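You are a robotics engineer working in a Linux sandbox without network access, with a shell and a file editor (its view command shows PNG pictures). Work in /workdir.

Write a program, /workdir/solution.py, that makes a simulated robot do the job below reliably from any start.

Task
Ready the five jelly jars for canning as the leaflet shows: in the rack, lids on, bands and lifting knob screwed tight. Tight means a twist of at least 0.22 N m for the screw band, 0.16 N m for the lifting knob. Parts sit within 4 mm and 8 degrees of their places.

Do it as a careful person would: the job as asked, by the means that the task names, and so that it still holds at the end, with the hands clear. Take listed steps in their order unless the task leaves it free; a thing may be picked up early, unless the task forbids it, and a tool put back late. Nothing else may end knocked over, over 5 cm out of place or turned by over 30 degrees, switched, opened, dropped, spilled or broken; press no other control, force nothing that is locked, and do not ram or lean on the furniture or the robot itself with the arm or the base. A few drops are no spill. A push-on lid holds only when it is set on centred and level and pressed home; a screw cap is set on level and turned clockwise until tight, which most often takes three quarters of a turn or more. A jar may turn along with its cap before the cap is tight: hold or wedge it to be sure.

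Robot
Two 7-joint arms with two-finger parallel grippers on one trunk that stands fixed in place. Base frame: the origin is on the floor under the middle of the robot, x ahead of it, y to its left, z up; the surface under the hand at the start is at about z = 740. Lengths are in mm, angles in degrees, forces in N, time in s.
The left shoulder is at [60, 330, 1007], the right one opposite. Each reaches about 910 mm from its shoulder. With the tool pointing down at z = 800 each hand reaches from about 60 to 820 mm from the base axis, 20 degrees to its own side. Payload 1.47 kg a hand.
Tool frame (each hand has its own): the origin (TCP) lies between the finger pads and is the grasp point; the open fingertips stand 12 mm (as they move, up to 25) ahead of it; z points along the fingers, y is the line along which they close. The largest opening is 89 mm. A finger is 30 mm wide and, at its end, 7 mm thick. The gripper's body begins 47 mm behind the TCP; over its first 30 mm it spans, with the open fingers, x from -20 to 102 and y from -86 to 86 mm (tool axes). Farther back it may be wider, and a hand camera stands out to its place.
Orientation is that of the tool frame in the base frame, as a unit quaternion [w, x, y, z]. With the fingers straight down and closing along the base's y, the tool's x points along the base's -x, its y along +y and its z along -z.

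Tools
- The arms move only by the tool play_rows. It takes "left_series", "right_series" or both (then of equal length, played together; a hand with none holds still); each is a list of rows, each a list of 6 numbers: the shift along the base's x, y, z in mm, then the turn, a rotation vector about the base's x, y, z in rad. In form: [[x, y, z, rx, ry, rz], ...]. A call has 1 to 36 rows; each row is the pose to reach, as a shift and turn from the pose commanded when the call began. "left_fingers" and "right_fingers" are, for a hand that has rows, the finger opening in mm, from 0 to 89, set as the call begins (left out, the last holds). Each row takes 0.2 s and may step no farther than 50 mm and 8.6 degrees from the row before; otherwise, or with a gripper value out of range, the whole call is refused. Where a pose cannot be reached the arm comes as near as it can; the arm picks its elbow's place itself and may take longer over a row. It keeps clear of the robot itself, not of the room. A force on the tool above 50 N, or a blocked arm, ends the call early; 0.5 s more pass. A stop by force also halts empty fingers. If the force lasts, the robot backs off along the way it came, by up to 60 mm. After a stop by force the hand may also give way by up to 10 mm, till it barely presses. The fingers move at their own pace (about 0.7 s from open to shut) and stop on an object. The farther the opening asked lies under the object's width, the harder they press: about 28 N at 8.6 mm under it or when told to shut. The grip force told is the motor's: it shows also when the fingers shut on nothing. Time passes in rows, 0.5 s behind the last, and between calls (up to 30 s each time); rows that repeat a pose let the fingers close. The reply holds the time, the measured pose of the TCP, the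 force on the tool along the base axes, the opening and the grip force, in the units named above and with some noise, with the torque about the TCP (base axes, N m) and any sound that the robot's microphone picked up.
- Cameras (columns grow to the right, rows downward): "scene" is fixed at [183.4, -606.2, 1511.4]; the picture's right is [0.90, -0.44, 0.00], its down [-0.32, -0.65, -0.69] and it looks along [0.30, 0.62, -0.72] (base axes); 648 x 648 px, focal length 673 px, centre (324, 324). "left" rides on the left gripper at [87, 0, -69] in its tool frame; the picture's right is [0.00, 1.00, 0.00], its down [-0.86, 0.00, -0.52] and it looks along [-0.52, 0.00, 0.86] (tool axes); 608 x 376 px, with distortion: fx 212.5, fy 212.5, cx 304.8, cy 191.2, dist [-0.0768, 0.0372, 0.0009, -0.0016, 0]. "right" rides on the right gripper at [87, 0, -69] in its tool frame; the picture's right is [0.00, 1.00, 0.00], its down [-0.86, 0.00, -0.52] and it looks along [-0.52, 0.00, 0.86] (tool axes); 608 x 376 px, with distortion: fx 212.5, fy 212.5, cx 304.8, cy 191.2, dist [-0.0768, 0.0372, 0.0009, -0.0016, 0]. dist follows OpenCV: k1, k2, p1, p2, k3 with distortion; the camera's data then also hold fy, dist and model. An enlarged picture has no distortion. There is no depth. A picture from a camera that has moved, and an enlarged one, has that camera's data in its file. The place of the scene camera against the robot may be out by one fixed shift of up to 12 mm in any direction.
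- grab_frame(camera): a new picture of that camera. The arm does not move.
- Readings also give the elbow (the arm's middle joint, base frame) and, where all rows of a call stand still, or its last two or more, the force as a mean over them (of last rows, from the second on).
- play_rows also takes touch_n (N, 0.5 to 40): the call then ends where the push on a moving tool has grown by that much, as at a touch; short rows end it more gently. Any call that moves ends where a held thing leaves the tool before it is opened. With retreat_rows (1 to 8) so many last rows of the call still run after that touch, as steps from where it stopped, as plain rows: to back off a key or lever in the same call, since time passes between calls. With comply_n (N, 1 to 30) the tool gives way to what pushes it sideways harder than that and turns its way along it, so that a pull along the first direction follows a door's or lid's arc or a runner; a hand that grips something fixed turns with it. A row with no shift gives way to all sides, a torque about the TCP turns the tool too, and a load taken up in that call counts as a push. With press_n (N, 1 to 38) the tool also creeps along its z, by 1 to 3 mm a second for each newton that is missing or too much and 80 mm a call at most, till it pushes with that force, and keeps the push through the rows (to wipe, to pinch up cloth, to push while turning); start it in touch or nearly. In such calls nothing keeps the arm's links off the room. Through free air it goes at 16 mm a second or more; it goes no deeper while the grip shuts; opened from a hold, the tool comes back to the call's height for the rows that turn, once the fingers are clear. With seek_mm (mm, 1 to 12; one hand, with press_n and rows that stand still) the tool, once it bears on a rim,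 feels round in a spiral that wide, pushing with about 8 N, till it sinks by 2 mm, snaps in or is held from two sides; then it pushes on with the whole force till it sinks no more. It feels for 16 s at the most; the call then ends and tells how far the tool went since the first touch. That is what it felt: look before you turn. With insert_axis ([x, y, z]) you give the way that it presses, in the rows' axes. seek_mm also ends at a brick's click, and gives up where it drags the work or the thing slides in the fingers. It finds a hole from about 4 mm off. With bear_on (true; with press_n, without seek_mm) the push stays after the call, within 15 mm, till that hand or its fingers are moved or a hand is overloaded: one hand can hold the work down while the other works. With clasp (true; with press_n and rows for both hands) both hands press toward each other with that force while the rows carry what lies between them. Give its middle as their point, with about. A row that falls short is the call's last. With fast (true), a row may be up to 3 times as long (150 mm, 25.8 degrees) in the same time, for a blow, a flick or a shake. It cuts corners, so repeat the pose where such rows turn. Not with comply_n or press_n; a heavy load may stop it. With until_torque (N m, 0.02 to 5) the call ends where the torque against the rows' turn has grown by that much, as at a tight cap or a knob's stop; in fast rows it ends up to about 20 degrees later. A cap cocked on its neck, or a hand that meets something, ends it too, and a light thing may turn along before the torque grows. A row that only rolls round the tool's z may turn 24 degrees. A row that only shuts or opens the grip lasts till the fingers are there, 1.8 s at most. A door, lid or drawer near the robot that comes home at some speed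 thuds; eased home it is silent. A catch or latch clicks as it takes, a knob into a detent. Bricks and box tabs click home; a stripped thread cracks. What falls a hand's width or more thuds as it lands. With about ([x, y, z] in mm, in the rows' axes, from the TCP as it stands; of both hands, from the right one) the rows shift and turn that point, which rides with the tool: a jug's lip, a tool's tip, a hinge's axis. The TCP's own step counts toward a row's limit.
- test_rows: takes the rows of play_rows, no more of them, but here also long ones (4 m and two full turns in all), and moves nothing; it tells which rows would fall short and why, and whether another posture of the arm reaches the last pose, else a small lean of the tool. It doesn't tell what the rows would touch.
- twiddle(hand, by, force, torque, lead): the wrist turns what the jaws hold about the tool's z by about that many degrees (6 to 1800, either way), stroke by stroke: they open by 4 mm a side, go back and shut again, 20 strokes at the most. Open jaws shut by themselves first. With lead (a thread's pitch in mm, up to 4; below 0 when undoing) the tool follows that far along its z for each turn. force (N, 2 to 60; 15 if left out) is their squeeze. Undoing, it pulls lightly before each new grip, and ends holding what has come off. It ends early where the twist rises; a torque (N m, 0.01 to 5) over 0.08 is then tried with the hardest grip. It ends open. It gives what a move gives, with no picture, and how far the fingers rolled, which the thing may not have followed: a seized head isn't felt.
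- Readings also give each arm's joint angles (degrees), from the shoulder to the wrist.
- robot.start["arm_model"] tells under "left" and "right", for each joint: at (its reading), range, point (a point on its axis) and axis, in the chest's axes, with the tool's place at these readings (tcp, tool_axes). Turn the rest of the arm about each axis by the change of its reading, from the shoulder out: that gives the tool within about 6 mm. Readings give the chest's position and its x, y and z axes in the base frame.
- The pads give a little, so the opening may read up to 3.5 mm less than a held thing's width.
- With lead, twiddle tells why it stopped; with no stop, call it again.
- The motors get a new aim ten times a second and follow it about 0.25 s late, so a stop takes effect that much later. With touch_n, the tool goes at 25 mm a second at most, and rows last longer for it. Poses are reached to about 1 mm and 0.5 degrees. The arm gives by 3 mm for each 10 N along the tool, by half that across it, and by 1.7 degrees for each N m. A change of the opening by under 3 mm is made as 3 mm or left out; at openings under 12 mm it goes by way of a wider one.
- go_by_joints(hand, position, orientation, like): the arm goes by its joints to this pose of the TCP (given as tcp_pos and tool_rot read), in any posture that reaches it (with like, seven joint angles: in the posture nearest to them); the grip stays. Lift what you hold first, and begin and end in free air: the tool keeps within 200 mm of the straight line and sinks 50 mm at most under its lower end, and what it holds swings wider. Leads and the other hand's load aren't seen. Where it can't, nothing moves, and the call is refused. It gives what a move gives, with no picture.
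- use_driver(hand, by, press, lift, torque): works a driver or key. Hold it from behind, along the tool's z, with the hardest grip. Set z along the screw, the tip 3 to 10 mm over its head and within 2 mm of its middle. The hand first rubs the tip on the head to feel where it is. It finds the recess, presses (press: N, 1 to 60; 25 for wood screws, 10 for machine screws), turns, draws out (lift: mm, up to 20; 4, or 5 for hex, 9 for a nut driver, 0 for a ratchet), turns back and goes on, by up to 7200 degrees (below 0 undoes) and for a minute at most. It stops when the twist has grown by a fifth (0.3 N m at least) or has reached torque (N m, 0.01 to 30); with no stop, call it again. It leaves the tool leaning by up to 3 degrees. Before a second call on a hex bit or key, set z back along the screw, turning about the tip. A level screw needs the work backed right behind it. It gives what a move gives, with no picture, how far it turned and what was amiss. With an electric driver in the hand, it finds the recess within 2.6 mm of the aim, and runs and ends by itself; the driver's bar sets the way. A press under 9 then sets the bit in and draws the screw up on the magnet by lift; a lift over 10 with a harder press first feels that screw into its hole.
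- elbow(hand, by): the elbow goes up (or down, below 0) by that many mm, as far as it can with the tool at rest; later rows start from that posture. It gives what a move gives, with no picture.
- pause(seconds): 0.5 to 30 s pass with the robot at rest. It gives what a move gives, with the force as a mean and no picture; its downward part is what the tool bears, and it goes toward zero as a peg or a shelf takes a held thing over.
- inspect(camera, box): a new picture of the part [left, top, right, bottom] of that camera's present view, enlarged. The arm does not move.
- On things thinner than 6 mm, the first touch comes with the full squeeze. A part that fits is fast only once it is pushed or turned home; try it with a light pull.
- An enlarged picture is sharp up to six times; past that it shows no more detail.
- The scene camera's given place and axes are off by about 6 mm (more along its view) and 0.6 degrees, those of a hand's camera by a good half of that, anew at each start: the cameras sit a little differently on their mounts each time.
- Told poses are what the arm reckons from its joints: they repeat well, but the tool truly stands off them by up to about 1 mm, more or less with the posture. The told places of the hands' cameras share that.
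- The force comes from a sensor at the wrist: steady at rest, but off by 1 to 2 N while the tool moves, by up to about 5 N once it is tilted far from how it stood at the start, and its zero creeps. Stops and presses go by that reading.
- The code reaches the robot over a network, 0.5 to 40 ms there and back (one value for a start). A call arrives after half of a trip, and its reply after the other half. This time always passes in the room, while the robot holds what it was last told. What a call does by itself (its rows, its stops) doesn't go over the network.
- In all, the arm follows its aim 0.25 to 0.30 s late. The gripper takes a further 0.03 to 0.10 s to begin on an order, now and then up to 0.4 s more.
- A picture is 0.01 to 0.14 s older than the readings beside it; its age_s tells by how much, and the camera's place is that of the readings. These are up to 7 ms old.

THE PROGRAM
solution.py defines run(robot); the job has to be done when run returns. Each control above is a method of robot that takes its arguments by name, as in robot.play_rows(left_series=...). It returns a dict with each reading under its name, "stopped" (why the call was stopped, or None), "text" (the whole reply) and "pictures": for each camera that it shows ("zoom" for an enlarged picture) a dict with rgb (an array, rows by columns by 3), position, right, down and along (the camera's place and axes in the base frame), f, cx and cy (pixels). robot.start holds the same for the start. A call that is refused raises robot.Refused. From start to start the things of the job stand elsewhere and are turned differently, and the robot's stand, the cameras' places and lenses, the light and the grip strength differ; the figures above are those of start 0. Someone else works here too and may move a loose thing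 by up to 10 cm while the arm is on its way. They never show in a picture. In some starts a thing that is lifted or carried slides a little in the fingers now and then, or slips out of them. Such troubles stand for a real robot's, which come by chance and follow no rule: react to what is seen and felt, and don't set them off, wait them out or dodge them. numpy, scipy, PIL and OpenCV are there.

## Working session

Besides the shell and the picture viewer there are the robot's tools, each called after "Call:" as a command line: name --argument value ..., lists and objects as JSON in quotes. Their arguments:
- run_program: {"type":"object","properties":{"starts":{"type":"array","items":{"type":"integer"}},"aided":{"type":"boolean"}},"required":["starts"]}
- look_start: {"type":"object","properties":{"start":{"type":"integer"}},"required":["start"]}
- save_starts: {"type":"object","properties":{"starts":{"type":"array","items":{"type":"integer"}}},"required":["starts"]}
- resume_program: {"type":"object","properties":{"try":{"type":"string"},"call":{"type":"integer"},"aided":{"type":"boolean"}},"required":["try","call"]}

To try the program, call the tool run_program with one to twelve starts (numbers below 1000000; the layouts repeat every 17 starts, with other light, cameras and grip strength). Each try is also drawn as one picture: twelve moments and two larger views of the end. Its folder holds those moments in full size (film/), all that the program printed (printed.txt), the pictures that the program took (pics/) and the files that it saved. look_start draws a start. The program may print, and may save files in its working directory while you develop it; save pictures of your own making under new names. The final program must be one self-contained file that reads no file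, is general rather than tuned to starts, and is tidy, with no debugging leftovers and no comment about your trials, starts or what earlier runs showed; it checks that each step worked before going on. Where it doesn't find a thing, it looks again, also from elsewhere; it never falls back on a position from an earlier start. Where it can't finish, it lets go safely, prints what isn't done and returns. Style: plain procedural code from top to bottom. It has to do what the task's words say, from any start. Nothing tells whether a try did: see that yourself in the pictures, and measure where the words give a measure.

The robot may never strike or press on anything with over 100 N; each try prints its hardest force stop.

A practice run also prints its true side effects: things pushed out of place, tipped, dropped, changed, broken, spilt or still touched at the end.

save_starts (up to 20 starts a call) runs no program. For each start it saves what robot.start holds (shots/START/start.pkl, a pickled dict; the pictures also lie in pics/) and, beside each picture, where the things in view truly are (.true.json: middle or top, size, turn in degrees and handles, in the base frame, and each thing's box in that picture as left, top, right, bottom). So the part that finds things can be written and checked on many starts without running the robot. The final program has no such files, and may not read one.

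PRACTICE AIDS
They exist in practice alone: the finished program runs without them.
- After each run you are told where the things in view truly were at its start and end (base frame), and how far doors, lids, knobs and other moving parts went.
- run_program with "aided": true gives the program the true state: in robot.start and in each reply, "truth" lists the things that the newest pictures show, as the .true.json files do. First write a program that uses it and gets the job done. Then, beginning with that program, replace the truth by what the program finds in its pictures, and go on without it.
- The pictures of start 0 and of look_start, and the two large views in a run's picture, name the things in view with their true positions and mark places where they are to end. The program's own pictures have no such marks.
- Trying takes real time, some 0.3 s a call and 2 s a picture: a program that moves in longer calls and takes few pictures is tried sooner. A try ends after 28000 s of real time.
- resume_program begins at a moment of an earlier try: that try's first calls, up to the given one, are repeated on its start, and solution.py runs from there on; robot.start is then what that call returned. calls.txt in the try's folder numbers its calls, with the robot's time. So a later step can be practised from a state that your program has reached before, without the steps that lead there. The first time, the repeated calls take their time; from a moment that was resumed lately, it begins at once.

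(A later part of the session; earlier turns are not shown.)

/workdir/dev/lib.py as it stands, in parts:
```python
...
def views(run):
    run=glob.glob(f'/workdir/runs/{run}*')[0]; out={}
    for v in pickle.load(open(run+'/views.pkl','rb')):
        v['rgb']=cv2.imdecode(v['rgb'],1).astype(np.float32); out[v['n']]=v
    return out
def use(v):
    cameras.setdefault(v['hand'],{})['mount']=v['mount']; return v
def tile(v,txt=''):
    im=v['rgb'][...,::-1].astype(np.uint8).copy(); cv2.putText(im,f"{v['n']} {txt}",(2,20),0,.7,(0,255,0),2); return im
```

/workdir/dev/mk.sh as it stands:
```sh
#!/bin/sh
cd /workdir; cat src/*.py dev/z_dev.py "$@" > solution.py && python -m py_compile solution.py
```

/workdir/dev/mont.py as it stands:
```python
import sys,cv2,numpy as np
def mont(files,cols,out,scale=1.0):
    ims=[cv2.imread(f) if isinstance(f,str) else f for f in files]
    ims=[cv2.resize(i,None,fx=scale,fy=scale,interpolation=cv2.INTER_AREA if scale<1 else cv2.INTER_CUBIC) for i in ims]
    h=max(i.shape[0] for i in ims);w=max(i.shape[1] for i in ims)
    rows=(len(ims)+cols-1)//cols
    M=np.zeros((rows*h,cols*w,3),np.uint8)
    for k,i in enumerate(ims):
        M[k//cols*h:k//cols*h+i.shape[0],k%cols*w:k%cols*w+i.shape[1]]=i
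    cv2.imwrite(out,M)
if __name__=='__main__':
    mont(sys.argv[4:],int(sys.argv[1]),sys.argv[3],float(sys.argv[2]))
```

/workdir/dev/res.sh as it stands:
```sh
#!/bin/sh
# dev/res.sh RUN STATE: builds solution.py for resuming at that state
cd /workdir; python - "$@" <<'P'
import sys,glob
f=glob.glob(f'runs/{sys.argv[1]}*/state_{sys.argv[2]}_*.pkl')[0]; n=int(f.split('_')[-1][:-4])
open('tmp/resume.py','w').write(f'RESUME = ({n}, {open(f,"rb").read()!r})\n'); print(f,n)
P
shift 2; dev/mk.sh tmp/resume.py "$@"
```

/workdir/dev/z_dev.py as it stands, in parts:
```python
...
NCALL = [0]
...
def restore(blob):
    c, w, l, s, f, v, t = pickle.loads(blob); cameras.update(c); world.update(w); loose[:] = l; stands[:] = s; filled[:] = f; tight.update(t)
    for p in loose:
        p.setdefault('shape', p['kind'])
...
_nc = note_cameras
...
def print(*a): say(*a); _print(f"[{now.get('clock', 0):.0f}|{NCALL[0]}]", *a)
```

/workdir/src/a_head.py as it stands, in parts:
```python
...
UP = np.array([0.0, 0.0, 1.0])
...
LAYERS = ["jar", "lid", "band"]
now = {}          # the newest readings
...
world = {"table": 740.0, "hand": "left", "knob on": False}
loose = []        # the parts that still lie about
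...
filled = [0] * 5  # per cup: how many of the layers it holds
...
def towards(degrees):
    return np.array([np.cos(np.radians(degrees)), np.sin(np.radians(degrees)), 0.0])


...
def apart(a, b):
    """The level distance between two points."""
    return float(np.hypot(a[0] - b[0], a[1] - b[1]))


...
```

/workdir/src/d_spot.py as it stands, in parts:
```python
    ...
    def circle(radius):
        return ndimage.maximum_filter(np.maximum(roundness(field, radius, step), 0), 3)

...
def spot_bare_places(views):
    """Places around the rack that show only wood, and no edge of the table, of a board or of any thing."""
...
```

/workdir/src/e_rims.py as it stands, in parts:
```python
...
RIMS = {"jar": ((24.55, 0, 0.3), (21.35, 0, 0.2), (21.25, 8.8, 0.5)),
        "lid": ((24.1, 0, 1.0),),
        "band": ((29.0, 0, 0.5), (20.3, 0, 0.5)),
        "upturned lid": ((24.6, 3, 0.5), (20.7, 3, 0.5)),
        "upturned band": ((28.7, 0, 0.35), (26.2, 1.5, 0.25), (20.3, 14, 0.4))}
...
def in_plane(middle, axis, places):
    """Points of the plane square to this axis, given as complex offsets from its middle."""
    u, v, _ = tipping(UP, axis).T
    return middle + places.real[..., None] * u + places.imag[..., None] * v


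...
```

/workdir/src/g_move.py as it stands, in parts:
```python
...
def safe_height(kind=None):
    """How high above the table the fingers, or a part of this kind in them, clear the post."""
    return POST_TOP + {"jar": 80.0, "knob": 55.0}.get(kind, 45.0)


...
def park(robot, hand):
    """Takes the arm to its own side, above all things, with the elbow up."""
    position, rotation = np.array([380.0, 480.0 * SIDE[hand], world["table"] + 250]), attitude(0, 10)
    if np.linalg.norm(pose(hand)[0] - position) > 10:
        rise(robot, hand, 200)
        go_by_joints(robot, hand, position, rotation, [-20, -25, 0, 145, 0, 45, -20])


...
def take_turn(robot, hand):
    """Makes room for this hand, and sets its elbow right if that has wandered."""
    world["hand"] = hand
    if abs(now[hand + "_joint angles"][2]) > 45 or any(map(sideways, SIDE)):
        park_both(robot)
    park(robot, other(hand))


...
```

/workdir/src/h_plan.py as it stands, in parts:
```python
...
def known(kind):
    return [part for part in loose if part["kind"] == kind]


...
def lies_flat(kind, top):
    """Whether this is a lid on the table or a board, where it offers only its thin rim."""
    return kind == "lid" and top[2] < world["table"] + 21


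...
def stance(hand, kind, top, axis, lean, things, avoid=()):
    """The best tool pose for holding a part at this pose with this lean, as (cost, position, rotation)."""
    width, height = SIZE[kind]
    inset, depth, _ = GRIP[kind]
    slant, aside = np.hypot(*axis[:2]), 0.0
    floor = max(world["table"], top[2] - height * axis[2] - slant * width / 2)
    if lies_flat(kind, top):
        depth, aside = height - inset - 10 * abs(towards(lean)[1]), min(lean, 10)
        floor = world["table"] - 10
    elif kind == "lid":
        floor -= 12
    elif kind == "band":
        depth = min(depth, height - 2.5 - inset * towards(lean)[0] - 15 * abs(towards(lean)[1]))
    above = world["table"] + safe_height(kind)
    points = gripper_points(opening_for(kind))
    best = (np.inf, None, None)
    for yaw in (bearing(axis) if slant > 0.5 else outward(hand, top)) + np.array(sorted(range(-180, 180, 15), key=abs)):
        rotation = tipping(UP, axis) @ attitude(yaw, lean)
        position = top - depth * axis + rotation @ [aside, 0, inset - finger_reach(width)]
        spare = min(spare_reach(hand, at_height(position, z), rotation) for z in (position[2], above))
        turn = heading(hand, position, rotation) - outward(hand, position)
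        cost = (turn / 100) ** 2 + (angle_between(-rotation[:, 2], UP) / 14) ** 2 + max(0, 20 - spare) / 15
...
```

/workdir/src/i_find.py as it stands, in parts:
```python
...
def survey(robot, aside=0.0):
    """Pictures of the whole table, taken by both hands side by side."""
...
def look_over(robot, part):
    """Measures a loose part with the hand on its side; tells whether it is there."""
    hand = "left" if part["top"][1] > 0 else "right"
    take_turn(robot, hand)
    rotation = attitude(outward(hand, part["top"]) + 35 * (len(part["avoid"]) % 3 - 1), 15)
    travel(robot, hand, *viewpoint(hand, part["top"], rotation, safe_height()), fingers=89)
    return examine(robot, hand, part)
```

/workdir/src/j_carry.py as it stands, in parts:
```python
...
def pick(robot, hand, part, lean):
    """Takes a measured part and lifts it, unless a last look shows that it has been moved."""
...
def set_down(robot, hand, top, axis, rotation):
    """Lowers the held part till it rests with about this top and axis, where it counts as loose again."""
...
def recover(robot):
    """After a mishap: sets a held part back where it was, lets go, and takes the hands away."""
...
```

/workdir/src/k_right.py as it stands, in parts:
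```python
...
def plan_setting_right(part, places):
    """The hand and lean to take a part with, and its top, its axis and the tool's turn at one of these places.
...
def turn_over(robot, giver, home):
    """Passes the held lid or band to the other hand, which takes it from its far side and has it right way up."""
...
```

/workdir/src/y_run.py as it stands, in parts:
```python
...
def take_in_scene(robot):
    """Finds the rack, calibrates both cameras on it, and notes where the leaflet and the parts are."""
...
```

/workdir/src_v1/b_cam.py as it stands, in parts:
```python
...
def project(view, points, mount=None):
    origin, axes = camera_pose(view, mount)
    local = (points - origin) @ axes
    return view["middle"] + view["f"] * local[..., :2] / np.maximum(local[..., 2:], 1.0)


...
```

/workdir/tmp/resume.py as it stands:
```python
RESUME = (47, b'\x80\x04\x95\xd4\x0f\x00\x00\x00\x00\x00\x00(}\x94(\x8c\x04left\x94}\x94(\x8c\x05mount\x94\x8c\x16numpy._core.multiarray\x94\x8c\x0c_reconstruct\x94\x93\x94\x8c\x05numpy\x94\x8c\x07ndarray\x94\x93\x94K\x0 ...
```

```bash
    """The top of the knob as it sits on the post."""
    found = locate_knob(robot, hand, {"top": rack_point(SCREWED["knob"] + 8), "axis": UP, "exact": False})
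    if not found or apart(found[0], rack_point(0)) > 6:
        raise Trouble("the knob is not seen on the post")
    return found[0]


def fit_knob(robot):
    """Takes the knob to the post, unless it is on already, and screws it tight."""
    if not world["knob on"]:
        part, hand = ready_knob(robot)
        take_turn(robot, hand)
        if not pick(robot, hand, part, 0):
            return
        find_rack(robot, hand)
        start_knob(robot, hand, outward(hand, rack_point(0)))
    else:
        hand = world["hand"]
        take_stock("knob", survey(robot), TABLE_MIDDLE, TABLE_HALF)
        if known("knob") and look_over(robot, known("knob")[0]):
            world["knob on"] = False
            return
        take_turn(robot, hand)
        find_rack(robot, hand)
        travel(robot, hand, see_knob_on_post(robot, hand) + 4 * UP, attitude(0), fingers=70)
    position = at_height(pose(hand)[0], world["table"] + SCREWED["knob"] + 4)
    screw_home(robot, hand, "knob", position, outward(hand, rack_point(0)))
    if see_knob_on_post(robot, hand)[2] > world["table"] + SCREWED["knob"] + 4:
        raise Trouble("the knob does not sit down on the post")
    tight.add("knob")
'''
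open(p,'w').write(s)
edit('/workdir/src/i_find.py',('''    """Measures a loose part with the hand on its side."""''','''    """Measures a loose part with the hand on its side; tells whether it is there."""'''),
('''safe_height()), fingers=89)
    examine(robot, hand, part)''','''safe_height()), fingers=89)
    return examine(robot, hand, part)'''))
edit('/workdir/src/y_run.py',
('''MOST_MISHAPS = 12
''','''MOST_STEPS = 200
MOST_SETBACKS = 5  # mishaps without any progress between them
'''),
('''def work_left():''','''def bring_one(robot, kind):
    """Brings a part of this kind to a cup, or first takes a close look at it or sets it right."""
    search_table(robot, kind)
    choice = choose(kind)
    if choice is None:
        return set_right(robot, known(kind)[0])
    part, cup, hand, lean = choice
    take_turn(robot, hand)
    if not part["exact"]:
        hover(robot, hand, part, lean)
    elif pick(robot, hand, part, lean):
        put(robot, hand, cup, lean)


def work_left():'''),
('''    mishaps, unsure = 0, False
    for _ in range(120):''','''    setbacks, unsure = [], False
    for _ in range(MOST_STEPS):'''),
('''            mishaps, unsure = mishaps + 1, True
        if not work_left() or mishaps > MOST_MISHAPS:''','''            setbacks.append(work_left())
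            unsure = True
        if not work_left() or setbacks.count(work_left()) >= MOST_SETBACKS:'''))
edit('/workdir/dev/z_dev.py',
("def _measure(r, kind, view, top, within, axes=None, rises=(0,)):","def _measure(r, kind, view, top, within, axes=None, rises=(0,), least=0):"),
("t = _truth(kind, r[0]); s +=","kind = kind.split()[-1]; t = _truth(kind, r[0]); s +="),
("_wrap('holding', after=lambda r, hand, kind: r or say('   NOT holding', kind,","_wrap('holding', after=lambda r, hand: r or not held or say('   NOT holding', now[hand + '_finger_gap']))\n_wrap('measure_toppled', after=lambda r, v, m: say('   toppled', r, (lambda t: t and (t['centre'], t['yaw'], t['tilt']))(_truth('jar', m))))\n_wrap('plan_setting_right', after=lambda r, part, places: say('right', part['shape'], part['top'], part['axis'] * 100, len(places), r[:2], r[2][0], r[2][1], 'tool', r[2][2][:, 2] * 100))\n_wrap('turn_over', after=lambda r, *a: say('   turned over'))\n_wrap('set_down', after=lambda r, robot, hand, *a: say('   set down', np.array(now[hand + '_joint angles']).astype(int)))\n_wrap('set_fingers', after=lambda r, robot, hand, o, **k: k and say('   pinch', r, pose(hand)[0], now[hand + '_ft_force']))\n_wrap('gripped', after=lambda r, hand, kind: r or say('   NOT gripped', kind,"),
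("stands, filled, vacated, tight))","stands, filled, [], tight))"),
("vacated[:] = v; ",""),
("        if p['axis'][2] == 1: p['axis'] = UP","        p.setdefault('shape', p['kind'])"))
E
echo "MOST_SETBACKS = 3" > tmp/few.py
python - <<'E'
s=open('/workdir/dev/t_plan.py').read()
s=s.replace("avoid=[],exact=False)","avoid=[],exact=False,shape=t['name'].split()[-1])")
open('/workdir/dev/t_plan.py','w').write(s)
E
python dev/t_plan.py; dev/mk.sh; awk 'length>120{print FILENAME": "FNR}' src/*.py
```

```text
18 |  l2/0 l3/0 l1/8 l0/22 l4/30 |  r2/8 r3/0 r4/8 r1/22 r0/30 |  r3/0 r4/8 l1/8 l2/0 l0/22 2.4
24 |  l2/0 l3/0 l1/8 l0/22 r4/15 |  r3/0 r2/15 r4/8 r0/30 l1/30 |  l2/0 l1/15 l0/22 r3/0 r4/15 2.5
25 |  l2/0 l1/0 l3/0 l4/8 l0/15 |  r3/0 r2/8 r4/8 r1/15 r0/22 |  r2/8 r4/15 l1/8 l3/0 l0/15 2.8
17 |  l0/0 l3/0 l2/0 l4/0 l1/0 |  l0/0 l2/0 r3/0 r4/0 r1/8 |  r3/0 r4/0 r1/0 l0/0 l2/0 3.3
19 |  l3/0 l1/0 l2/0 l0/8 r4/0 |  r2/0 r3/0 r4/0 r0/8 r1/8 |  r2/8 r4/8 l3/8 l1/0 l0/8 3.3
20 |  l4/0 l2/0 l3/0 l0/0 l1/8 |  l1/8 r3/0 r4/0 r2/0 r0/15 |  r3/0 l4/0 l2/0 l0/0 l1/15 3.2
22 |  l0/0 l2/0 l1/0 l4/0 r3/0 |  r3/0 r4/0 r1/8 r2/0 l0/0 |  l4/0 l1/8 l0/0 l2/0 r3/0 3.7
23 |  l2/0 l3/0 l1/8 l4/8 l0/15 |  l1/8 l0/15 l2/22 r3/15 r4/22 |  r3/15 l1/8 l2/0 l4/15 l0/15 2.5
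26 |  l2/0 l3/0 l4/15 l0/15 l1/30 |  l0/22 l1/30 r3/8 r4/15 r2/15 |  r3/8 r4/15 l1/8 l2/0 l0/15 2.6
27 |  l2/0 l1/0 l4/8 l0/15 r3/0 |  r3/0 r4/8 r2/8 r0/22 l1/15 |  l2/0 l1/0 l0/15 r3/0 r4/15 2.9
29 |  r3/0 l2/0 l1/0 l4/0 l0/0 |  l2/8 l1/0 r3/0 r4/0 r0/8 |  r4/8 r3/0 r2/15 l1/0 l0/0 3.4
30 |  l2/0 l3/0 l1/0 r0/0 r4/0 |  r0/0 r2/0 r3/0 r1/0 r4/0 |  r0/0 r2/0 r4/0 l3/0 l1/0 3.2
33 |  l3/0 l2/0 l4/0 l1/0 l0/8 |  l0/8 l1/15 r3/8 r4/8 r2/15 |  r4/8 r2/15 l3/8 l1/8 l0/8 2.9
```

```bash
cd /workdir; python - <<'E'
p='src/h_plan.py'; s=open(p).read()
a=s.index("    slant, aside = np.hypot(*axis[:2]), 0.0"); b=s.index('    above = world["table"] + safe_height(kind)')
s=s[:a]+'''    slant, aside, (cosine, sine, _) = np.hypot(*axis[:2]), 0.0, np.abs(towards(lean))
    floor = max(world["table"], top[2] - height * axis[2] - slant * width / 2)
    if lies_flat(kind, top):  # it is pinched where the fingertips come down on the surface
        aside, floor = np.clip(lean, -10, 10), floor - 10
        depth = height - inset * cosine - (15 - abs(aside)) * sine
    elif kind == "lid":
        floor -= 12
    elif kind == "band":
        depth = min(depth, height - 2.5 - inset * cosine - 15 * sine)
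'''+s[b:]
open(p,'w').write(s)
E
cat > tmp/x1.py <<'E'
_nc2 = note_cameras
def note_cameras(start):
    if start['clock'] > 5: restore(RESUME[1]); NCALL[0] = 175
    else: _nc(start)
def attempt(f, *a):
    try: return f(*a)
    except Trouble as t: print('Mishap', t); recover(a[0])
def dev_run(robot):
    now.update(robot.start); note_cameras(robot.start)
    if now['clock'] > 5:
        loose[:] = [p for p in loose if p['kind'] != 'jar']; filled[:] = [1, 0, 1, 1, 1]
        for _ in range(9):
            attempt(bring_one, robot, 'jar')
            if min(filled): break
        return
    take_in_scene(robot)
    for kind in ('lid', 'band'):
        part = known(kind)[0]; look_over(robot, part)
        places = spot_bare_places(survey(robot))
        part['shape'] = 'upturned ' + kind
        filled[:] = [LAYERS.index(kind)] * 5
        hand, lean, home = plan_setting_right(part, places); part['shape'] = kind
        take_turn(robot, hand); pick(robot, hand, part, lean); turn_over(robot, hand, home); set_down(robot, world['hand'], *home); park(robot, world['hand'])
        part = loose[-1]
        for _ in range(3):
            attempt(set_right, robot, part); part = known(kind)[-1]
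        attempt(set_right, robot, part)
E
dev/res.sh 031_start37 00 tmp/x1.py
```

```text
runs/031_start37/state_00_47.pkl 47
```

Call:
resume_program --try "031_start37" --call 175 --aided true

```text
start 37: the program ran to its end; ended at 407 s after 119 calls; force stops 0; side effects: none; picture: runs/032_start37/film.png
truly, at the start (base frame, mm): canner rack middle [613.0, 81.0, 799.0], turned -93.0 degrees; plum jelly jar middle [580.0, 448.0, 783.0], turned -90.0 degrees; flat jar lid middle [586.0, -122.0, 763.0], turned -87.0 degrees; plum jelly jar middle [580.0, 360.0, 783.0], turned -90.0 degrees; flat jar lid middle [591.0, -210.0, 763.0], turned -87.0 degrees; plum jelly jar middle [758.0, 317.0, 776.0], turned 41.0 degrees; flat jar lid middle [596.0, -298.0, 763.0], turned -87.0 degrees; plum jelly jar middle [701.0, 419.0, 783.0], turned -180.0 degrees; flat jar lid middle [674.0, -118.0, 763.0], turned -87.0 degrees; plum jelly jar middle [590.0, 273.0, 783.0], turned -61.0 degrees; flat jar lid middle [679.0, -205.0, 763.0], turned -87.0 degrees; screw band middle [499.0, -127.0, 755.0], turned 93.0 degrees; screw band middle [481.0, -265.0, 755.0], turned -158.0 degrees; screw band middle [456.0, -365.0, 751.0], turned -149.0 degrees; screw band middle [602.0, 593.0, 748.0], turned 18.0 degrees; screw band middle [471.0, 361.0, 755.0], turned 86.0 degrees
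truly, at the end (base frame, mm): canner rack middle [613.0, 81.0, 799.0], turned -93.0 degrees; plum jelly jar middle [557.0, 127.0, 782.0], turned -155.0 degrees; flat jar lid middle [586.0, -122.0, 763.0], turned -87.0 degrees; plum jelly jar middle [632.0, 9.0, 782.0], turned -168.0 degrees; flat jar lid middle [591.0, -210.0, 763.0], turned -87.0 degrees; plum jelly jar middle [552.0, 41.0, 782.0], turned 71.0 degrees; flat jar lid middle [596.0, -298.0, 763.0], turned -87.0 degrees; plum jelly jar middle [639.0, 149.0, 782.0], turned 34.0 degrees; flat jar lid middle [674.0, -118.0, 763.0], turned -87.0 degrees; plum jelly jar middle [686.0, 78.0, 782.0], turned -47.0 degrees; flat jar lid middle [679.0, -205.0, 763.0], turned -87.0 degrees; screw band middle [499.0, -127.0, 755.0], turned 93.0 degrees; screw band middle [481.0, -265.0, 755.0], turned -158.0 degrees; screw band middle [456.0, -365.0, 751.0], turned -149.0 degrees; screw band middle [602.0, 593.0, 748.0], turned 18.0 degrees; screw band middle [471.0, 361.0, 755.0], turned 86.0 degrees
```

```bash
cd /workdir; cut -c1-210 runs/032_start37/log.txt
```

```text
[265|195] stock jar [[762, 430]]
[272|198]    jar l free q0.45 NOT FOUND near [762. 430. 819.]
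[275|200]    toppled (array([799. , 416.1, 771. ]), array([ 1. , -0.1,  0. ])) ([765.0, 418.0, 768.0], 90.0, 90)
[288|220] right jar [799.  416.1 771. ] [99.9 -5.2  0. ] 82 ('left', 105) [629.3 379.4 774.5] [ 1.  -0.1  0. ] tool [ 25.8  -1.4 -96.6]
[291|221] pick jar left 105
[300|224]    feel False [ 0.1 -0.3  0.2] [0.0, 0.0, -0.5]
[302|226]    gap 55.5 27.9 [ -3  48  -6  78  10  39 -17]
[314|230]    feel True [ 0.1 -0.4 17.6] [-0.3, -0.1, -2.5]
[316|232]    set down [  0  16  -5 126   9  21 -16]
[321|236]    jar l free q0.48 NOT FOUND near [629.3 379.4 774.5]
[324|238]    toppled (array([630.3, 381.4, 771. ]), array([ 1. , -0.1,  0. ])) ([595.0, 383.0, 775.0], 89.0, 90)
[337|258] right jar [630.3 381.4 771. ] [99.9 -5.2  0. ] 43 ('left', 65) [653.3 301.3 819. ] [0. 0. 1.] tool [ 90.5  -4.4 -42.3]
[340|259] pick jar left 65
[349|262]    feel False [ 0.  -0.4  0.1] [0.2, 0.0, 0.0]
[351|264]    gap 55.1 28.1 [ 2 47 -9 73  3 84 -9]
[364|268]    feel True [-0.1  0.  13. ] [0.3, -0.8, -2.5]
[366|270]    set down [-37  52  45 136   8 -64 -38]
[374|274]    jar l free q0.88 [649.6 300.1 817.8] d[-3.7 -1.1 -1.2] tilt 0.1 err [-1.4 -0.8 -1.2] t0
[374|274] pick jar left 0
[378|276]    jar l free q0.92 [650.  299.6 817.9] d[ 0.4 -0.6  0.1] tilt 0.1 err [-1.  -1.4 -1.1] t0
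[382|278]    feel False [-0.2 -0.2  0.4] [-0.1, 0.0, -0.1]
[385|280]    gap 54.7 28.5 [ 5 32 -2 97  2 50 28]
[385|280] put 1
[391|283]    rack l 44 [611.6  80.9 746.   -3.1] (array([-1.4, -0.1]), -93.0)
[391|284]    jar l free q0.88 [626.1 119.  954.2] d[-0.8 -0.4 -0.1] tilt 0.3 err [-0.8  0.2 -0.8] t1
[391|284]    held moved [0.6 0.6 0.1] 0.2
[395|286]    jar l free q0.88 [637.6 149.1 858.2] d[-0.  -0.1 -0. ] tilt 0.3 err [-1.4  0.9 -0.8] t0
[395|286]    held moved [0.1 0.  0. ] 0.1
[402|289]    feel False [0.4 0.1 3. ] [-0.4, 0.3, 2.2]
[407|294]    jar l level q0.93 [637.5 148.4 817.8] d[-0.3 -0.6 -0.2] tilt 0.4 err [-1.5 -0.8 -0.2] t0
[407|294] END [1, 1, 1, 1, 1]
```

View /workdir/runs/032_start37/film.png

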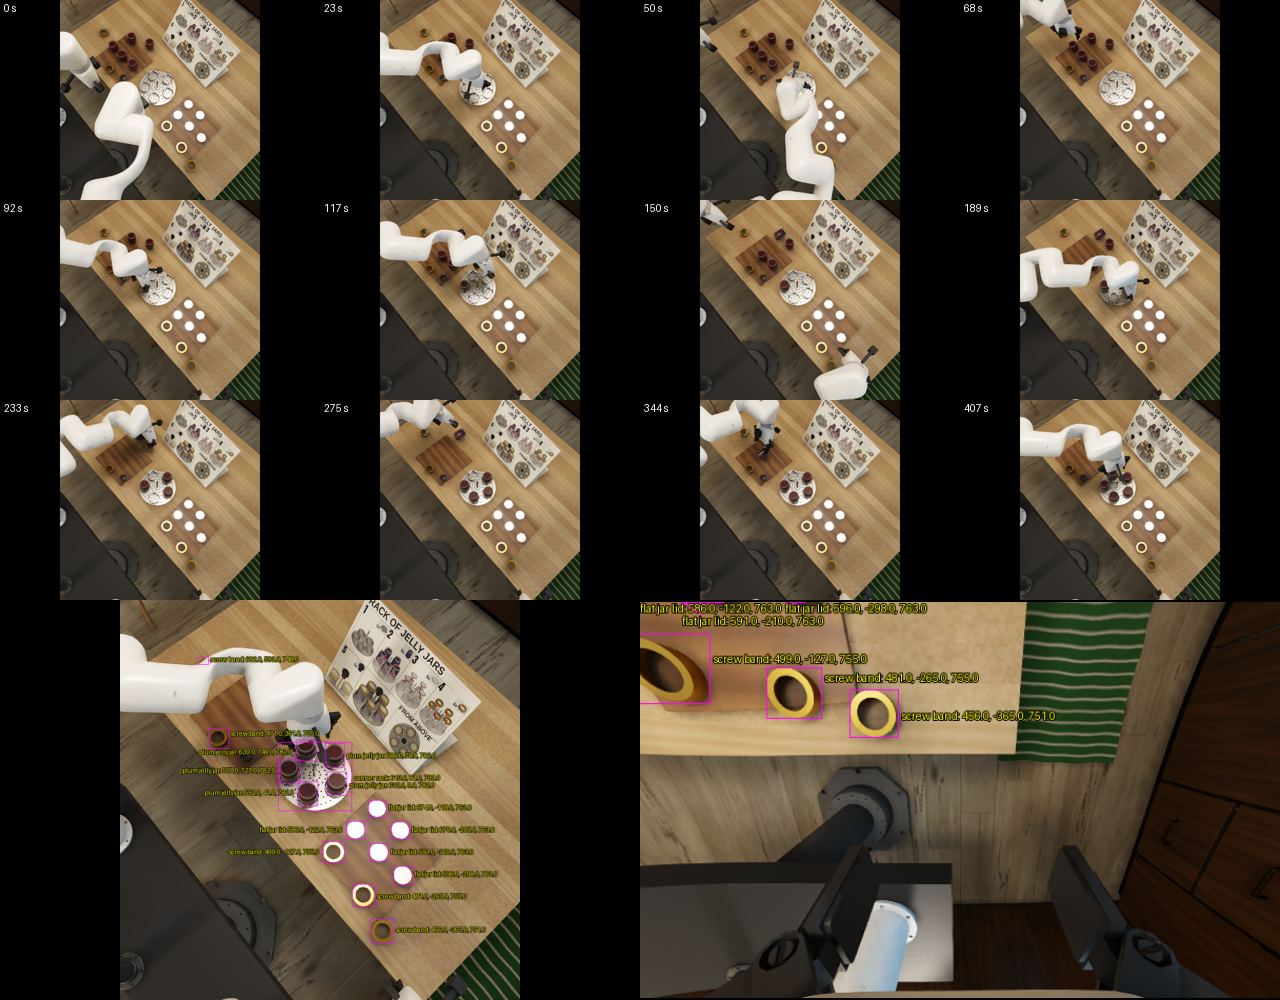

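Call:
run_program --starts '[4,23]' --aided true

```text
start 4: the program ran to its end; ended at 476 s after 321 calls; force stops 0; side effects: none; picture: runs/033_start4/film.png
truly, at the start (base frame, mm): canner rack middle [560.0, 40.0, 799.0], turned -90.0 degrees; plum jelly jar middle [530.0, 398.0, 783.0], turned -90.0 degrees; flat jar lid middle [547.0, -146.0, 763.0], turned -100.0 degrees; plum jelly jar middle [530.0, 310.0, 783.0], turned -90.0 degrees; flat jar lid middle [531.0, -233.0, 763.0], turned -100.0 degrees; plum jelly jar middle [541.0, 492.0, 776.0], turned -43.0 degrees; flat jar lid middle [515.0, -319.0, 763.0], turned -100.0 degrees; plum jelly jar middle [420.0, 337.0, 783.0], turned 50.0 degrees; flat jar lid middle [633.0, -162.0, 763.0], turned -100.0 degrees; plum jelly jar middle [649.0, 200.0, 783.0], turned 153.0 degrees; flat jar lid middle [617.0, -249.0, 763.0], turned -100.0 degrees; screw band middle [406.0, -23.0, 748.0], turned -179.0 degrees; screw band middle [385.0, -206.0, 752.0], turned 46.0 degrees; screw band middle [588.0, -367.0, 755.0], turned 77.0 degrees; screw band middle [554.0, 212.0, 755.0], turned -60.0 degrees; screw band middle [674.0, 350.0, 752.0], turned 51.0 degrees
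truly, at the end (base frame, mm): canner rack middle [560.0, 40.0, 799.0], turned -90.0 degrees; plum jelly jar middle [530.0, 398.0, 783.0], turned -90.0 degrees; flat jar lid middle [547.0, -146.0, 763.0], turned -100.0 degrees; plum jelly jar middle [530.0, 310.0, 783.0], turned -90.0 degrees; flat jar lid middle [531.0, -233.0, 763.0], turned -100.0 degrees; plum jelly jar middle [541.0, 492.0, 776.0], turned -43.0 degrees; flat jar lid middle [515.0, -319.0, 763.0], turned -100.0 degrees; plum jelly jar middle [420.0, 337.0, 783.0], turned 50.0 degrees; flat jar lid middle [633.0, -162.0, 763.0], turned -100.0 degrees; plum jelly jar middle [649.0, 200.0, 783.0], turned 153.0 degrees; flat jar lid middle [521.0, -440.0, 742.0], turned -152.0 degrees; screw band middle [406.0, -23.0, 748.0], turned -179.0 degrees; screw band middle [385.0, -206.0, 752.0], turned 46.0 degrees; screw band middle [588.0, -367.0, 755.0], turned 77.0 degrees; screw band middle [481.0, 239.0, 755.0], turned 45.0 degrees; screw band middle [674.0, 350.0, 752.0], turned 51.0 degrees

start 23: the program ran to its end; ended at 396 s after 301 calls; force stops 0; side effects: none; picture: runs/033_start23/film.png
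truly, at the start (base frame, mm): canner rack middle [710.0, 148.0, 799.0], turned -92.0 degrees; plum jelly jar middle [680.0, 498.0, 783.0], turned -90.0 degrees; flat jar lid middle [655.0, -24.0, 763.0], turned -87.0 degrees; plum jelly jar middle [680.0, 410.0, 783.0], turned -90.0 degrees; flat jar lid middle [658.0, -112.0, 763.0], turned -87.0 degrees; plum jelly jar middle [590.0, 383.0, 783.0], turned -180.0 degrees; flat jar lid middle [662.0, -200.0, 763.0], turned -87.0 degrees; plum jelly jar middle [683.0, 631.0, 776.0], turned -95.0 degrees; flat jar lid middle [742.0, -20.0, 763.0], turned -87.0 degrees; plum jelly jar middle [697.0, 314.0, 783.0], turned 120.0 degrees; flat jar lid middle [746.0, -108.0, 763.0], turned -87.0 degrees; screw band middle [616.0, -321.0, 748.0], turned 72.0 degrees; screw band middle [528.0, 104.0, 748.0], turned 159.0 degrees; screw band middle [576.0, -32.0, 755.0], turned 22.0 degrees; screw band middle [585.0, 478.0, 755.0], turned -34.0 degrees; screw band middle [539.0, 296.0, 752.0], turned 6.0 degrees
truly, at the end (base frame, mm): 
[362|259] Mishap the band can't be brought to a handy place
[377|279] Mishap the band can't be brought to a handy place
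[392|299] Mishap the band can't be brought to a handy place
```

```bash
cd /workdir; for s in 4 23; do sed -n '/state scene/,$p' runs/033_start$s/log.txt | cut -c1-190; done
```

```text
[55|43] == state scene
[66|47]    upturned lid r free q0.33 NOT FOUND near [ 618. -248.  766.]
[66|47]    lid r level q0.99 [ 617.9 -249.4  766. ] d[-0.1 -1.4 -0. ] tilt 0.0 err [ 0.9 -0.4  0.5] t0
[80|67] right upturned lid [ 617.9 -249.4  766. ] [  0.   0. 100.] 44 ('right', 0) [ 460.5 -199.9  752. ] [0. 0. 1.] tool [   0.    0. -100.]
[82|68] pick lid right 0
[86|70]    lid r level q0.80 [ 618.2 -248.8  766. ] d[ 0.3  0.5 -0. ] tilt 0.1 err [1.2 0.2 0.5] t0
[89|72]    feel False [-0.4 -0.2  0. ] [-0.1, 0.2, -0.2]
[92|74]    gap 49.3 16.5 [ 10  29  -2 105   1  44  13]
[101|79]    lid r level q0.19 NOT FOUND near [ 559.8 -129.3  949.7]
[101|79]    lid r free q0.94 [ 558.3 -127.6  950.4] d[-1.5  1.6  0.6] tilt 90.4 err [-0.7  1.9 -0.6] t90
[101|79]    held moved [-1.5  0.6  1.6] 0.3
[106|81]    feel False [-0.3  0.5 -0.2] [-1.2, 0.2, 1.0]
[119|87]    turned over
[133|91]    feel True [-0.3 -0.4 15.3] [0.2, -0.1, 1.0]
[135|93]    set down [ 32  53  33  71 -29  63  44]
[142|97]    upturned lid r free q1.00 [ 462.7 -201.8  755. ] d[ 2.2 -2.   3. ] tilt 0.1 err [1.7 0.2 3.5] t180
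[156|117] right upturned lid [ 462.7 -201.8  755. ] [  0.   0. 100.] 38 ('left', 0) [ 460.5 -399.9  752. ] [0. 0. 1.] tool [   0.    0. -100.]
[159|118] pick lid left 0
[165|120]    upturned lid l free q1.00 [ 461.3 -200.7  752.2] d[-1.3  1.1 -2.7] tilt 0.5 err [0.3 1.3 0.7] t180
[169|122]    feel True [-0.6 -0.2  8.9] [-0.1, -0.1, 1.3]
[171|123]    pinch 49.6 [ 461.4 -201.6  770.1] [-0.9, -0.4, 3.0]
[173|125]    gap 49.6 16.7 [ 41  52  17  71 -15  59  22]
[184|130]    upturned lid l free q0.89 [ 560.5 -129.   950.3] d[0.  1.4 0.3] tilt 90.6 err [0.5 2.5 0.3] t90
[184|130]    held moved [ 0.2  0.2 -1.4] 0.7
[189|132]    feel False [ 0.2 -0.2  0.4] [-0.2, 0.2, -0.5]
[202|138]    turned over
[211|141]    feel True [0.6 0.2 9.3] [-0.3, 0.4, -0.1]
[214|143]    set down [-16   6   6 141  -1  32   1]
[218|147]    upturned lid r free q0.41 NOT FOUND near [ 460.5 -399.9  752. ]
[218|147]    lid r level q0.45 NOT FOUND near [ 460.5 -399.9  752. ]
[218|147]    lid r free q0.98 [ 461.3 -400.4  742. ] d[  0.8  -0.5 -10. ] tilt 0.1 err [ 0.3 -0.4 -2.5] t0
[232|167] right lid [ 461.3 -400.4  742. ] [  0.   0. 100.] 37 ('right', 0) [ 520.5 -439.9  752. ] [0. 0. 1.] tool [   0.    0. -100.]
[234|168] pick lid right 0
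[238|170]    lid r free q0.93 [ 461.  -400.8  743.5] d[-0.3 -0.5  1.5] tilt 0.2 err [ 0.  -0.8 -1. ] t0
[242|172]    feel True [-0.  -0.1 11.3] [-0.5, 0.5, -0.2]
[244|173]    pinch 49.6 [ 461.7 -400.5  763.2] [-0.9, 1.2, 2.7]
[246|175]    gap 49.6 16.6 [ 12   9 -22 141   6  29 -35]
[256|178]    feel True [ 0.2 -0.2  7.6] [-0.5, 0.4, -0.1]
[259|180]    set down [  7  17 -21 126  10  37  -7]
[265|184]    band l free q1.00 [553.  213.3 761.4] d[-1.  -0.7 -0.6] tilt 0.3 err [-1.   1.3 -1.1] t0
[277|204] right upturned band [553.  213.3 761.4] [  0.   0. 100.] 39 ('left', 0) [460.5 220.1 762. ] [0. 0. 1.] tool [   0.    0. -100.]
[280|205] pick band left 0
[284|207]    band l free q1.00 [553.1 213.3 762. ] d[ 0.  -0.   0.6] tilt 0.2 err [-0.9  1.3 -0.5] t0
[287|209]    feel False [-0.2  0.3  0.3] [-0.5, -0.1, 0.8]
[290|211]    gap 57.0 28.0 [ 16  21  -2 120   1  37 -16]
[300|216]    band l free q0.93 [ 559.7 -129.5  949.9] d[-0.3  0.2 -0.1] tilt 89.9 err [-0.3  1.  -0.1] t90
[300|216]    held moved [-0.3  0.2 -0.2] 0.2
[305|218]    feel False [0.3 0.1 0.1] [-0.3, 0.0, -0.8]
[318|224]    turned over
[334|229]    feel True [ 0.5  0.7 13.3] [-0.2, 0.5, -0.4]
[337|231]    set down [ 37  56  29  64 -26  65  12]
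[344|235]    band l free q0.66 NOT FOUND near [460.5 220.1 762. ]
[344|235]    upturned band l free q0.78 [460.3 221.3 762.6] d[-0.2  1.2  0.6] tilt 1.9 err [-0.9  0.4  0.1] t180
[359|255] right upturned band [460.3 221.3 762.6] [  0.   0. 100.] 38 ('right', 0) [560.5 220.1 762. ] [0. 0. 1.] tool [   0.    0. -100.]
[363|256] pick band right 0
[368|258]    upturned band r free q0.67 [462.  221.2 761.8] d[ 1.6 -0.1 -0.8] tilt 1.3 err [ 1.   0.4 -0.7] t180
[371|260]    feel False [-0.3 -0.4  0.2] [-0.3, 0.2, -0.6]
[373|262]    gap 57.0 28.2 [ 43  56  17  63 -16  62   7]
[386|267]    upturned band r free q0.53 [ 556.1 -127.2  954.3] d[-4.8  4.   3.8] tilt 90.7 err [-4.   4.2  3.4] t90
[386|267]    held moved [-6.1  0.6  4. ] 1.1
[391|269]    feel False [0.2 0.8 0.6] [-0.9, 0.0, 0.8]
[406|276]    turned over
[417|280]    feel True [-0.5  1.3 17.4] [-0.2, 0.1, 0.6]
[421|282]    set down [  0  20  13 117  -6  42 -10]
[427|286]    band l free q1.00 [560.7 220.9 761.7] d[ 0.2  0.7 -0.3] tilt 0.3 err [-0.4  0.9 -0.8] t0
[442|306] right band [560.7 220.9 761.7] [  0.   0. 100.] 38 ('left', 15) [480.5 240.1 762. ] [0. 0. 1.] tool [ 17.3  19.2 -96.6]
[446|307] pick band left 15
[451|309]    band l free q1.00 [560.5 221.1 761.9] d[-0.2  0.3  0.2] tilt 0.4 err [-0.5  1.2 -0.6] t0
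[454|311]    feel False [0.  0.1 0. ] [-0.2, 0.1, 0.2]
[457|313]    gap 57.6 28.1 [ 19  18  -9 127  32  26 -74]
[469|317]    feel True [-0.3 -0.1 13.9] [0.0, -0.2, 0.8]
[471|319]    set down [ 17   5  -1 142 -28  28  88]
[476|321] END [2, 2, 2, 2, 2]
[56|44] == state scene
[70|49]    upturned lid r free q0.49 NOT FOUND near [744. -20. 766.]
[70|49]    lid r level q0.97 [741.9 -20.8 765.9] d[-2.1 -0.8 -0.1] tilt 0.1 err [-0.1 -0.8  0.4] t0
[84|69] right upturned lid [741.9 -20.8 765.9] [  0.   0. 100.] 37 ('right', 15) [610.  587.5 752. ] [0. 0. 1.] tool [   0.    0. -100.]
[87|70] pick lid right 15
[92|72]    lid r level q0.88 [742.3 -21.2 766. ] d[ 0.4 -0.4  0. ] tilt 0.1 err [ 0.3 -1.2  0.5] t0
[94|74]    feel False [-0.  -0.3 -1.4] [0.2, 0.0, -0.1]
[98|76]    gap 48.9 16.5 [ 18  57   8  63  -4  45 -15]
[107|81]    lid r level q0.23 NOT FOUND near [649.6 -22.3 949.5]
[107|81]    lid r free q0.96 [649.2 -22.4 948.8] d[-0.4 -0.1 -0.6] tilt 90.0 err [-0.8  1.1 -0.2] t90
[107|81]    held moved [ 0.2  0.7 -0.1] 0.5
[114|84]    feel False [ 0.  -0.5 -0.4] [0.0, -0.1, 0.7]
[127|90]    turned over
[137|93]    feel True [-0.1  0.3 10.6] [0.4, 0.2, 0.8]
[139|95]    set down [-20  37  -5  92   4  49 -17]
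[145|99]    upturned lid l free q1.00 [611.8 587.9 747.8] d[ 1.8  0.3 -4.2] tilt 2.6 err [ 0.7 -0.   3.3] t180
[157|119] right upturned lid [611.8 587.9 747.8] [  0.   0. 100.] 33 ('left', 0) [ 690.  -292.5  752. ] [0. 0. 1.] tool [   0.    0. -100.]
[160|120] pick lid left 0
[166|123]    upturned lid l free q0.96 [611.3 587.6 747. ] d[-0.5 -0.3 -0.8] tilt 0.8 err [ 0.3 -0.4  2.5] t180
[171|125]    feel True [-0.1  0.3  8. ] [0.1, 0.5, 0.5]
[172|126]    pinch 48.9 [611.8 588.2 763.2] [0.7, 0.5, 3.4]
[175|128]    gap 48.9 16.5 [-10  40 -17  92  15  49 -24]
[184|133]    upturned lid l free q0.93 [649.4 -21.3 949.1] d[-0.7  1.7  0.2] tilt 90.3 err [0.4 2.2 1.1] t90
[184|133]    held moved [-0.4  0.7 -1.7] 0.3
[188|135]    feel False [ 0.4  0.3 -0.1] [0.2, 0.1, -0.6]
[201|141]    turned over
[212|145]    feel True [ 0.6  0.4 10.4] [-0.3, 0.1, 0.1]
[215|147]    set down [-2 42  7 84 -6 53  3]
[224|152]    upturned lid r free q0.43 NOT FOUND near [ 690.  -292.5  752. ]
[224|152]    lid r level q0.47 NOT FOUND near [ 690.  -292.5  752. ]
[224|152]    lid r free q0.94 [ 689.7 -293.   743.5] d[-0.4 -0.5 -8.5] tilt 0.4 err [-0.3 -1.  -1. ] t0
[238|172] right lid [ 689.7 -293.   743.5] [  0.   0. 100.] 39 ('right', 0) [ 730.  -352.5  752. ] [0. 0. 1.] tool [   0.    0. -100.]
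[241|173] pick lid right 0
[246|175]    lid r free q0.99 [ 690.2 -293.2  744.5] d[ 0.5 -0.2  1. ] tilt 0.2 err [ 0.2 -1.2 -0. ] t0
[250|177]    feel True [ 0.2 -0.5 10.3] [0.2, 0.0, 0.1]
[252|178]    pinch 49.2 [ 690.6 -292.8  763.3] [0.7, 0.4, 2.7]
[254|180]    gap 49.2 16.4 [  8  43  -6  85   5  51 -63]
[266|184]    feel True [0.2 0.1 7.7] [-0.2, -0.3, 0.3]
[268|186]    set down [  8  52 -16  69  15  60  -7]
[275|190]    band l free q0.98 [536.8 295.9 759.1] d[-1.2 -0.1 -2.9] tilt 8.3 err [-1.2  0.2 -0.3] t9
[290|210] right upturned band [536.8 295.9 759.1] [-13.8  -4.6  98.9] 39 ('right', 15) [610.  587.5 762. ] [0. 0. 1.] tool [   0.    0. -100.]
[293|211] pick band right 15
[298|213]    band r free q0.99 [537.6 295.3 760.2] d[ 0.8 -0.6  1.1] tilt 8.4 err [-0.3 -0.5  0.8] t9
[301|215]    feel False [ 0.  -0.1 -0.5] [0.4, -0.3, -0.2]
[303|217]    gap 57.6 28.0 [ 44  63  17  57 -29  40  14]
[313|222]    band r free q0.91 [649.3 -22.4 949.1] d[-0.4 -0.1 -0.6] tilt 89.4 err [-0.7 -0.9  0. ] t89
[313|222]    held moved [ 0.2  0.7 -0. ] 0.6
[319|224]    feel False [-0.2  0.2 -0. ] [0.0, -0.1, 0.2]
[332|230]    turned over
[342|233]    feel True [-0.   0.3  6.5] [0.4, 0.2, 0.8]
[345|235]    set down [-20  37  -5  93   4  49 -17]
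[350|239]    band l free q0.83 [611.4 587.7 743.3] d[  1.4   0.1 -18.7] tilt 1.8
[362|259] Mishap the band can't be brought to a handy place
[377|279] Mishap the band can't be brought to a handy place
[392|299] Mishap the band can't be brought to a handy place
[396|301] END [2, 2, 2, 2, 2]
```

View /workdir/runs/033_start4/film.png

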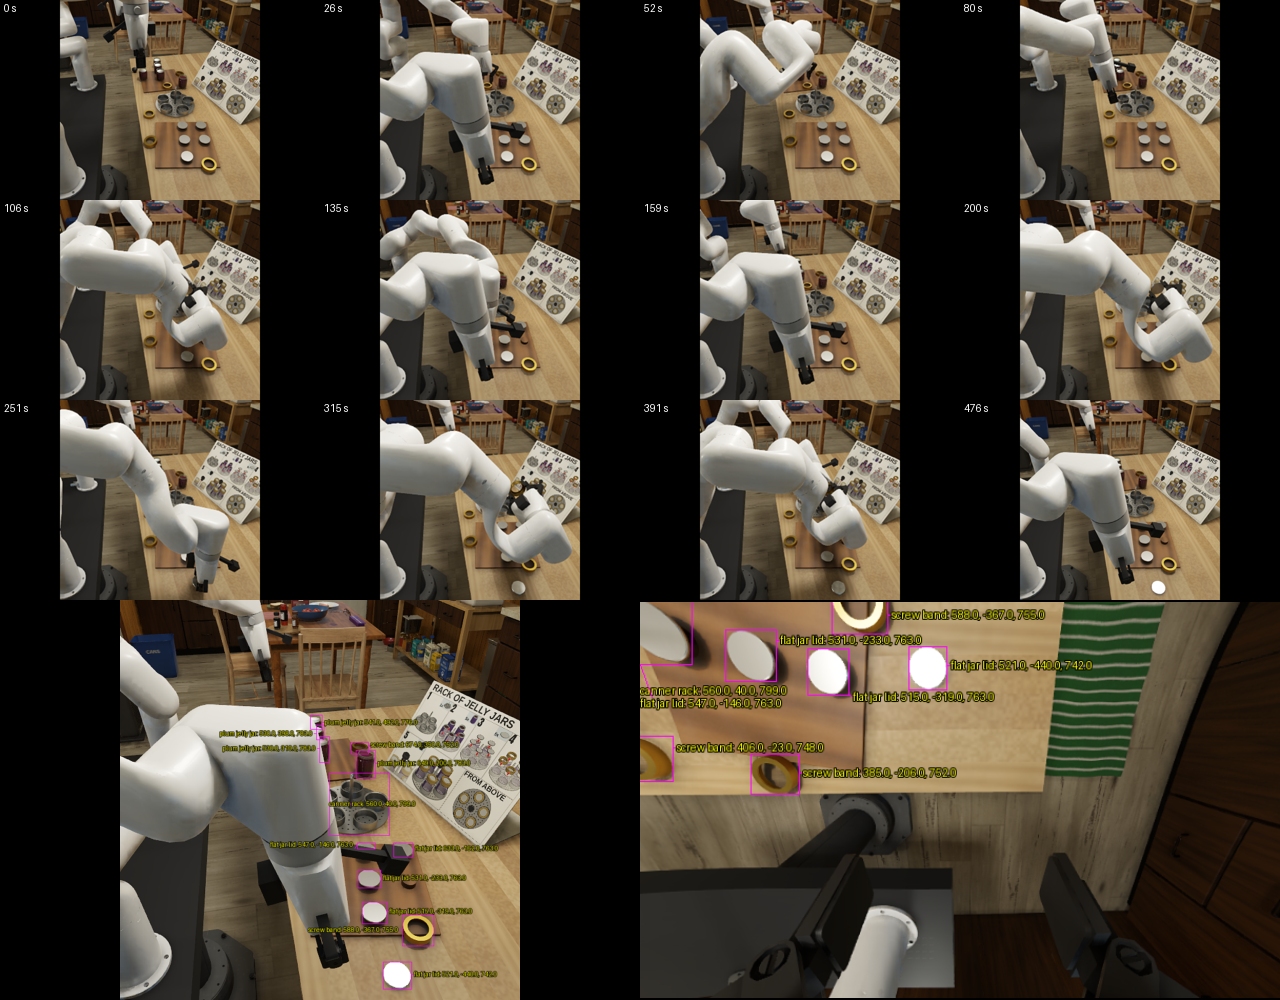

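```bash
cd /workdir; cat > tmp/t.py <<'E'
import sys; sys.path.insert(0,'dev')
from lib import *
A=views('033_start4'); B=views('033_start23'); C=views('031_start47'); ims=[]
ks=[k for k in C if C[k]['P'] is not None and apart(C[k]['P'],(692,364))<15]; print(ks)
S=[(A[235],[461.2,220.9,762.5],UP),(A[258],[461,220.8,762.5],UP),(A[267],[560.1,-131.4,950.9],np.array([0,-1.,0])),(B[239],[611,587.6,755],UP)]+[(C[k],None,UP) for k in ks]
for v,top,ax in S:
    use(v); im=cv2.resize(tile(v),None,fx=1,fy=1)
    if top is None:
        t=[t for t in v['truth'] if 'band' in t['name'] and t['tilt']>150][0]; top=np.array(t['centre'])+7.5*UP
    top=np.array(top,float)
    for r,d,w in RIMS['upturned band']:
        for p in project(v,in_plane(top-d*ax,ax,r*np.exp(1j*np.radians(np.arange(0,360,10))))): cv2.circle(im,tuple(np.round(p).astype(int)),1,(255,0,0),-1)
    ims.append(im)
mont(ims,2,'tmp/m.png',1.2)
E
python tmp/t.py
```

```text
[393, 395]Traceback (most recent call last):
  File "/workdir/tmp/t.py", line 9, in <module>
    t=[t for t in v['truth'] if 'band' in t['name'] and t['tilt']>150][0]; top=np.array(t['centre'])+7.5*UP
      ~~~~~~~~~~~~~~~~~~~~~~~~~~~~~~~~~~~~~~~~~~~~~~~~~~~~~~~~~~~~~~~~^^^
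IndexError: list index out of range
```

View /workdir/tmp/m.png

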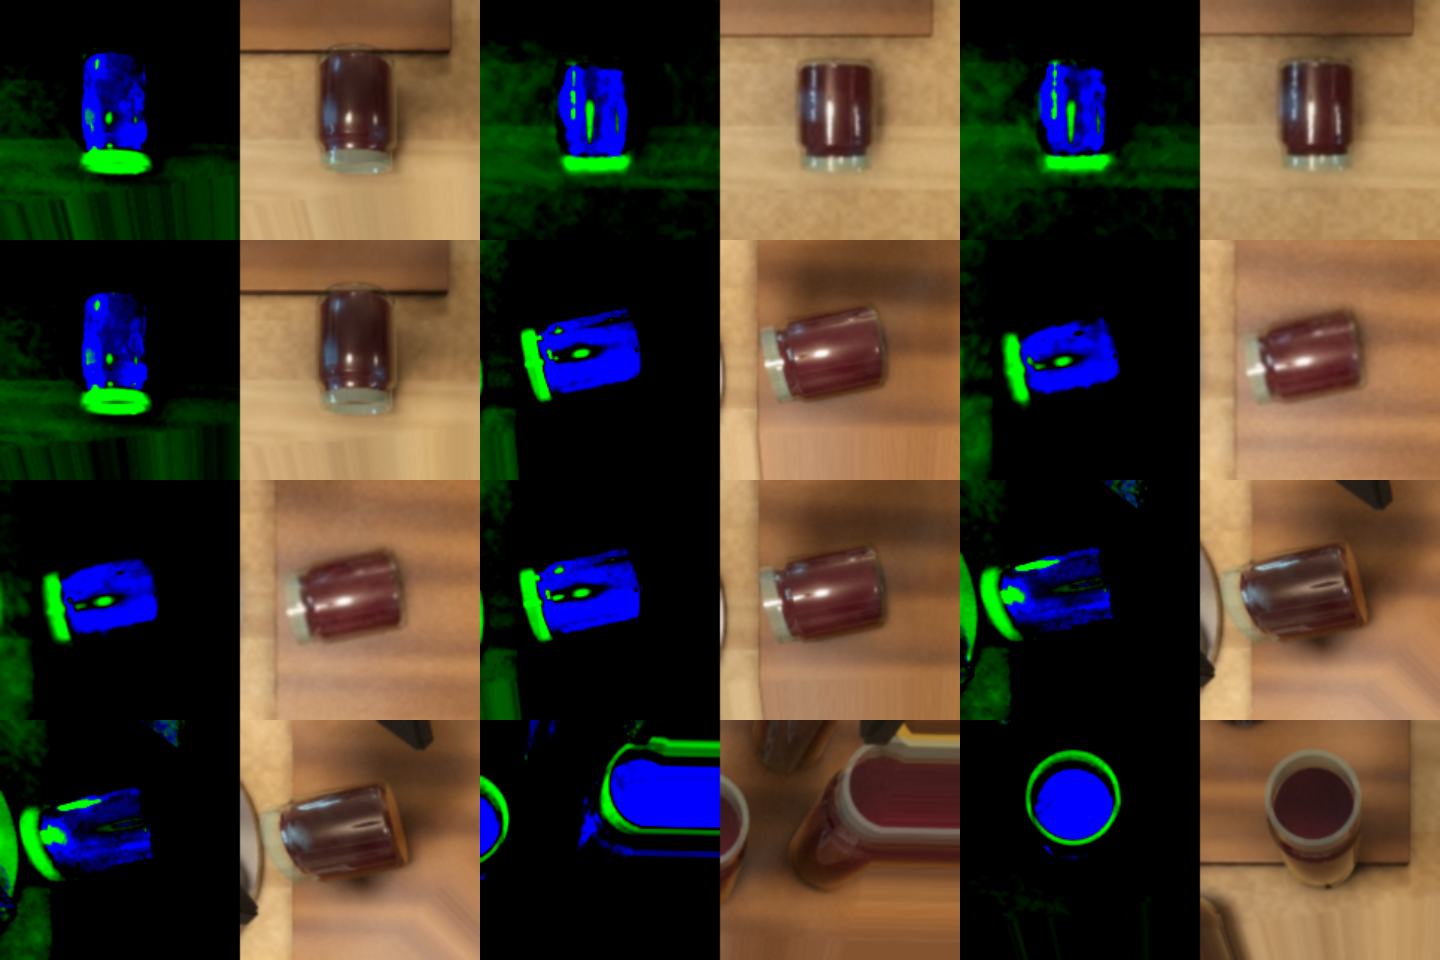

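```bash
cd /workdir; sed -i 's/^        t=\[t for t in v.*$/        top=measure("upturned band",v,np.array([692,364,758.]),12,axes_around(UP,7),(-4,0,4))[0]/' tmp/t.py; python tmp/t.py
```

```text
[393, 395]
```

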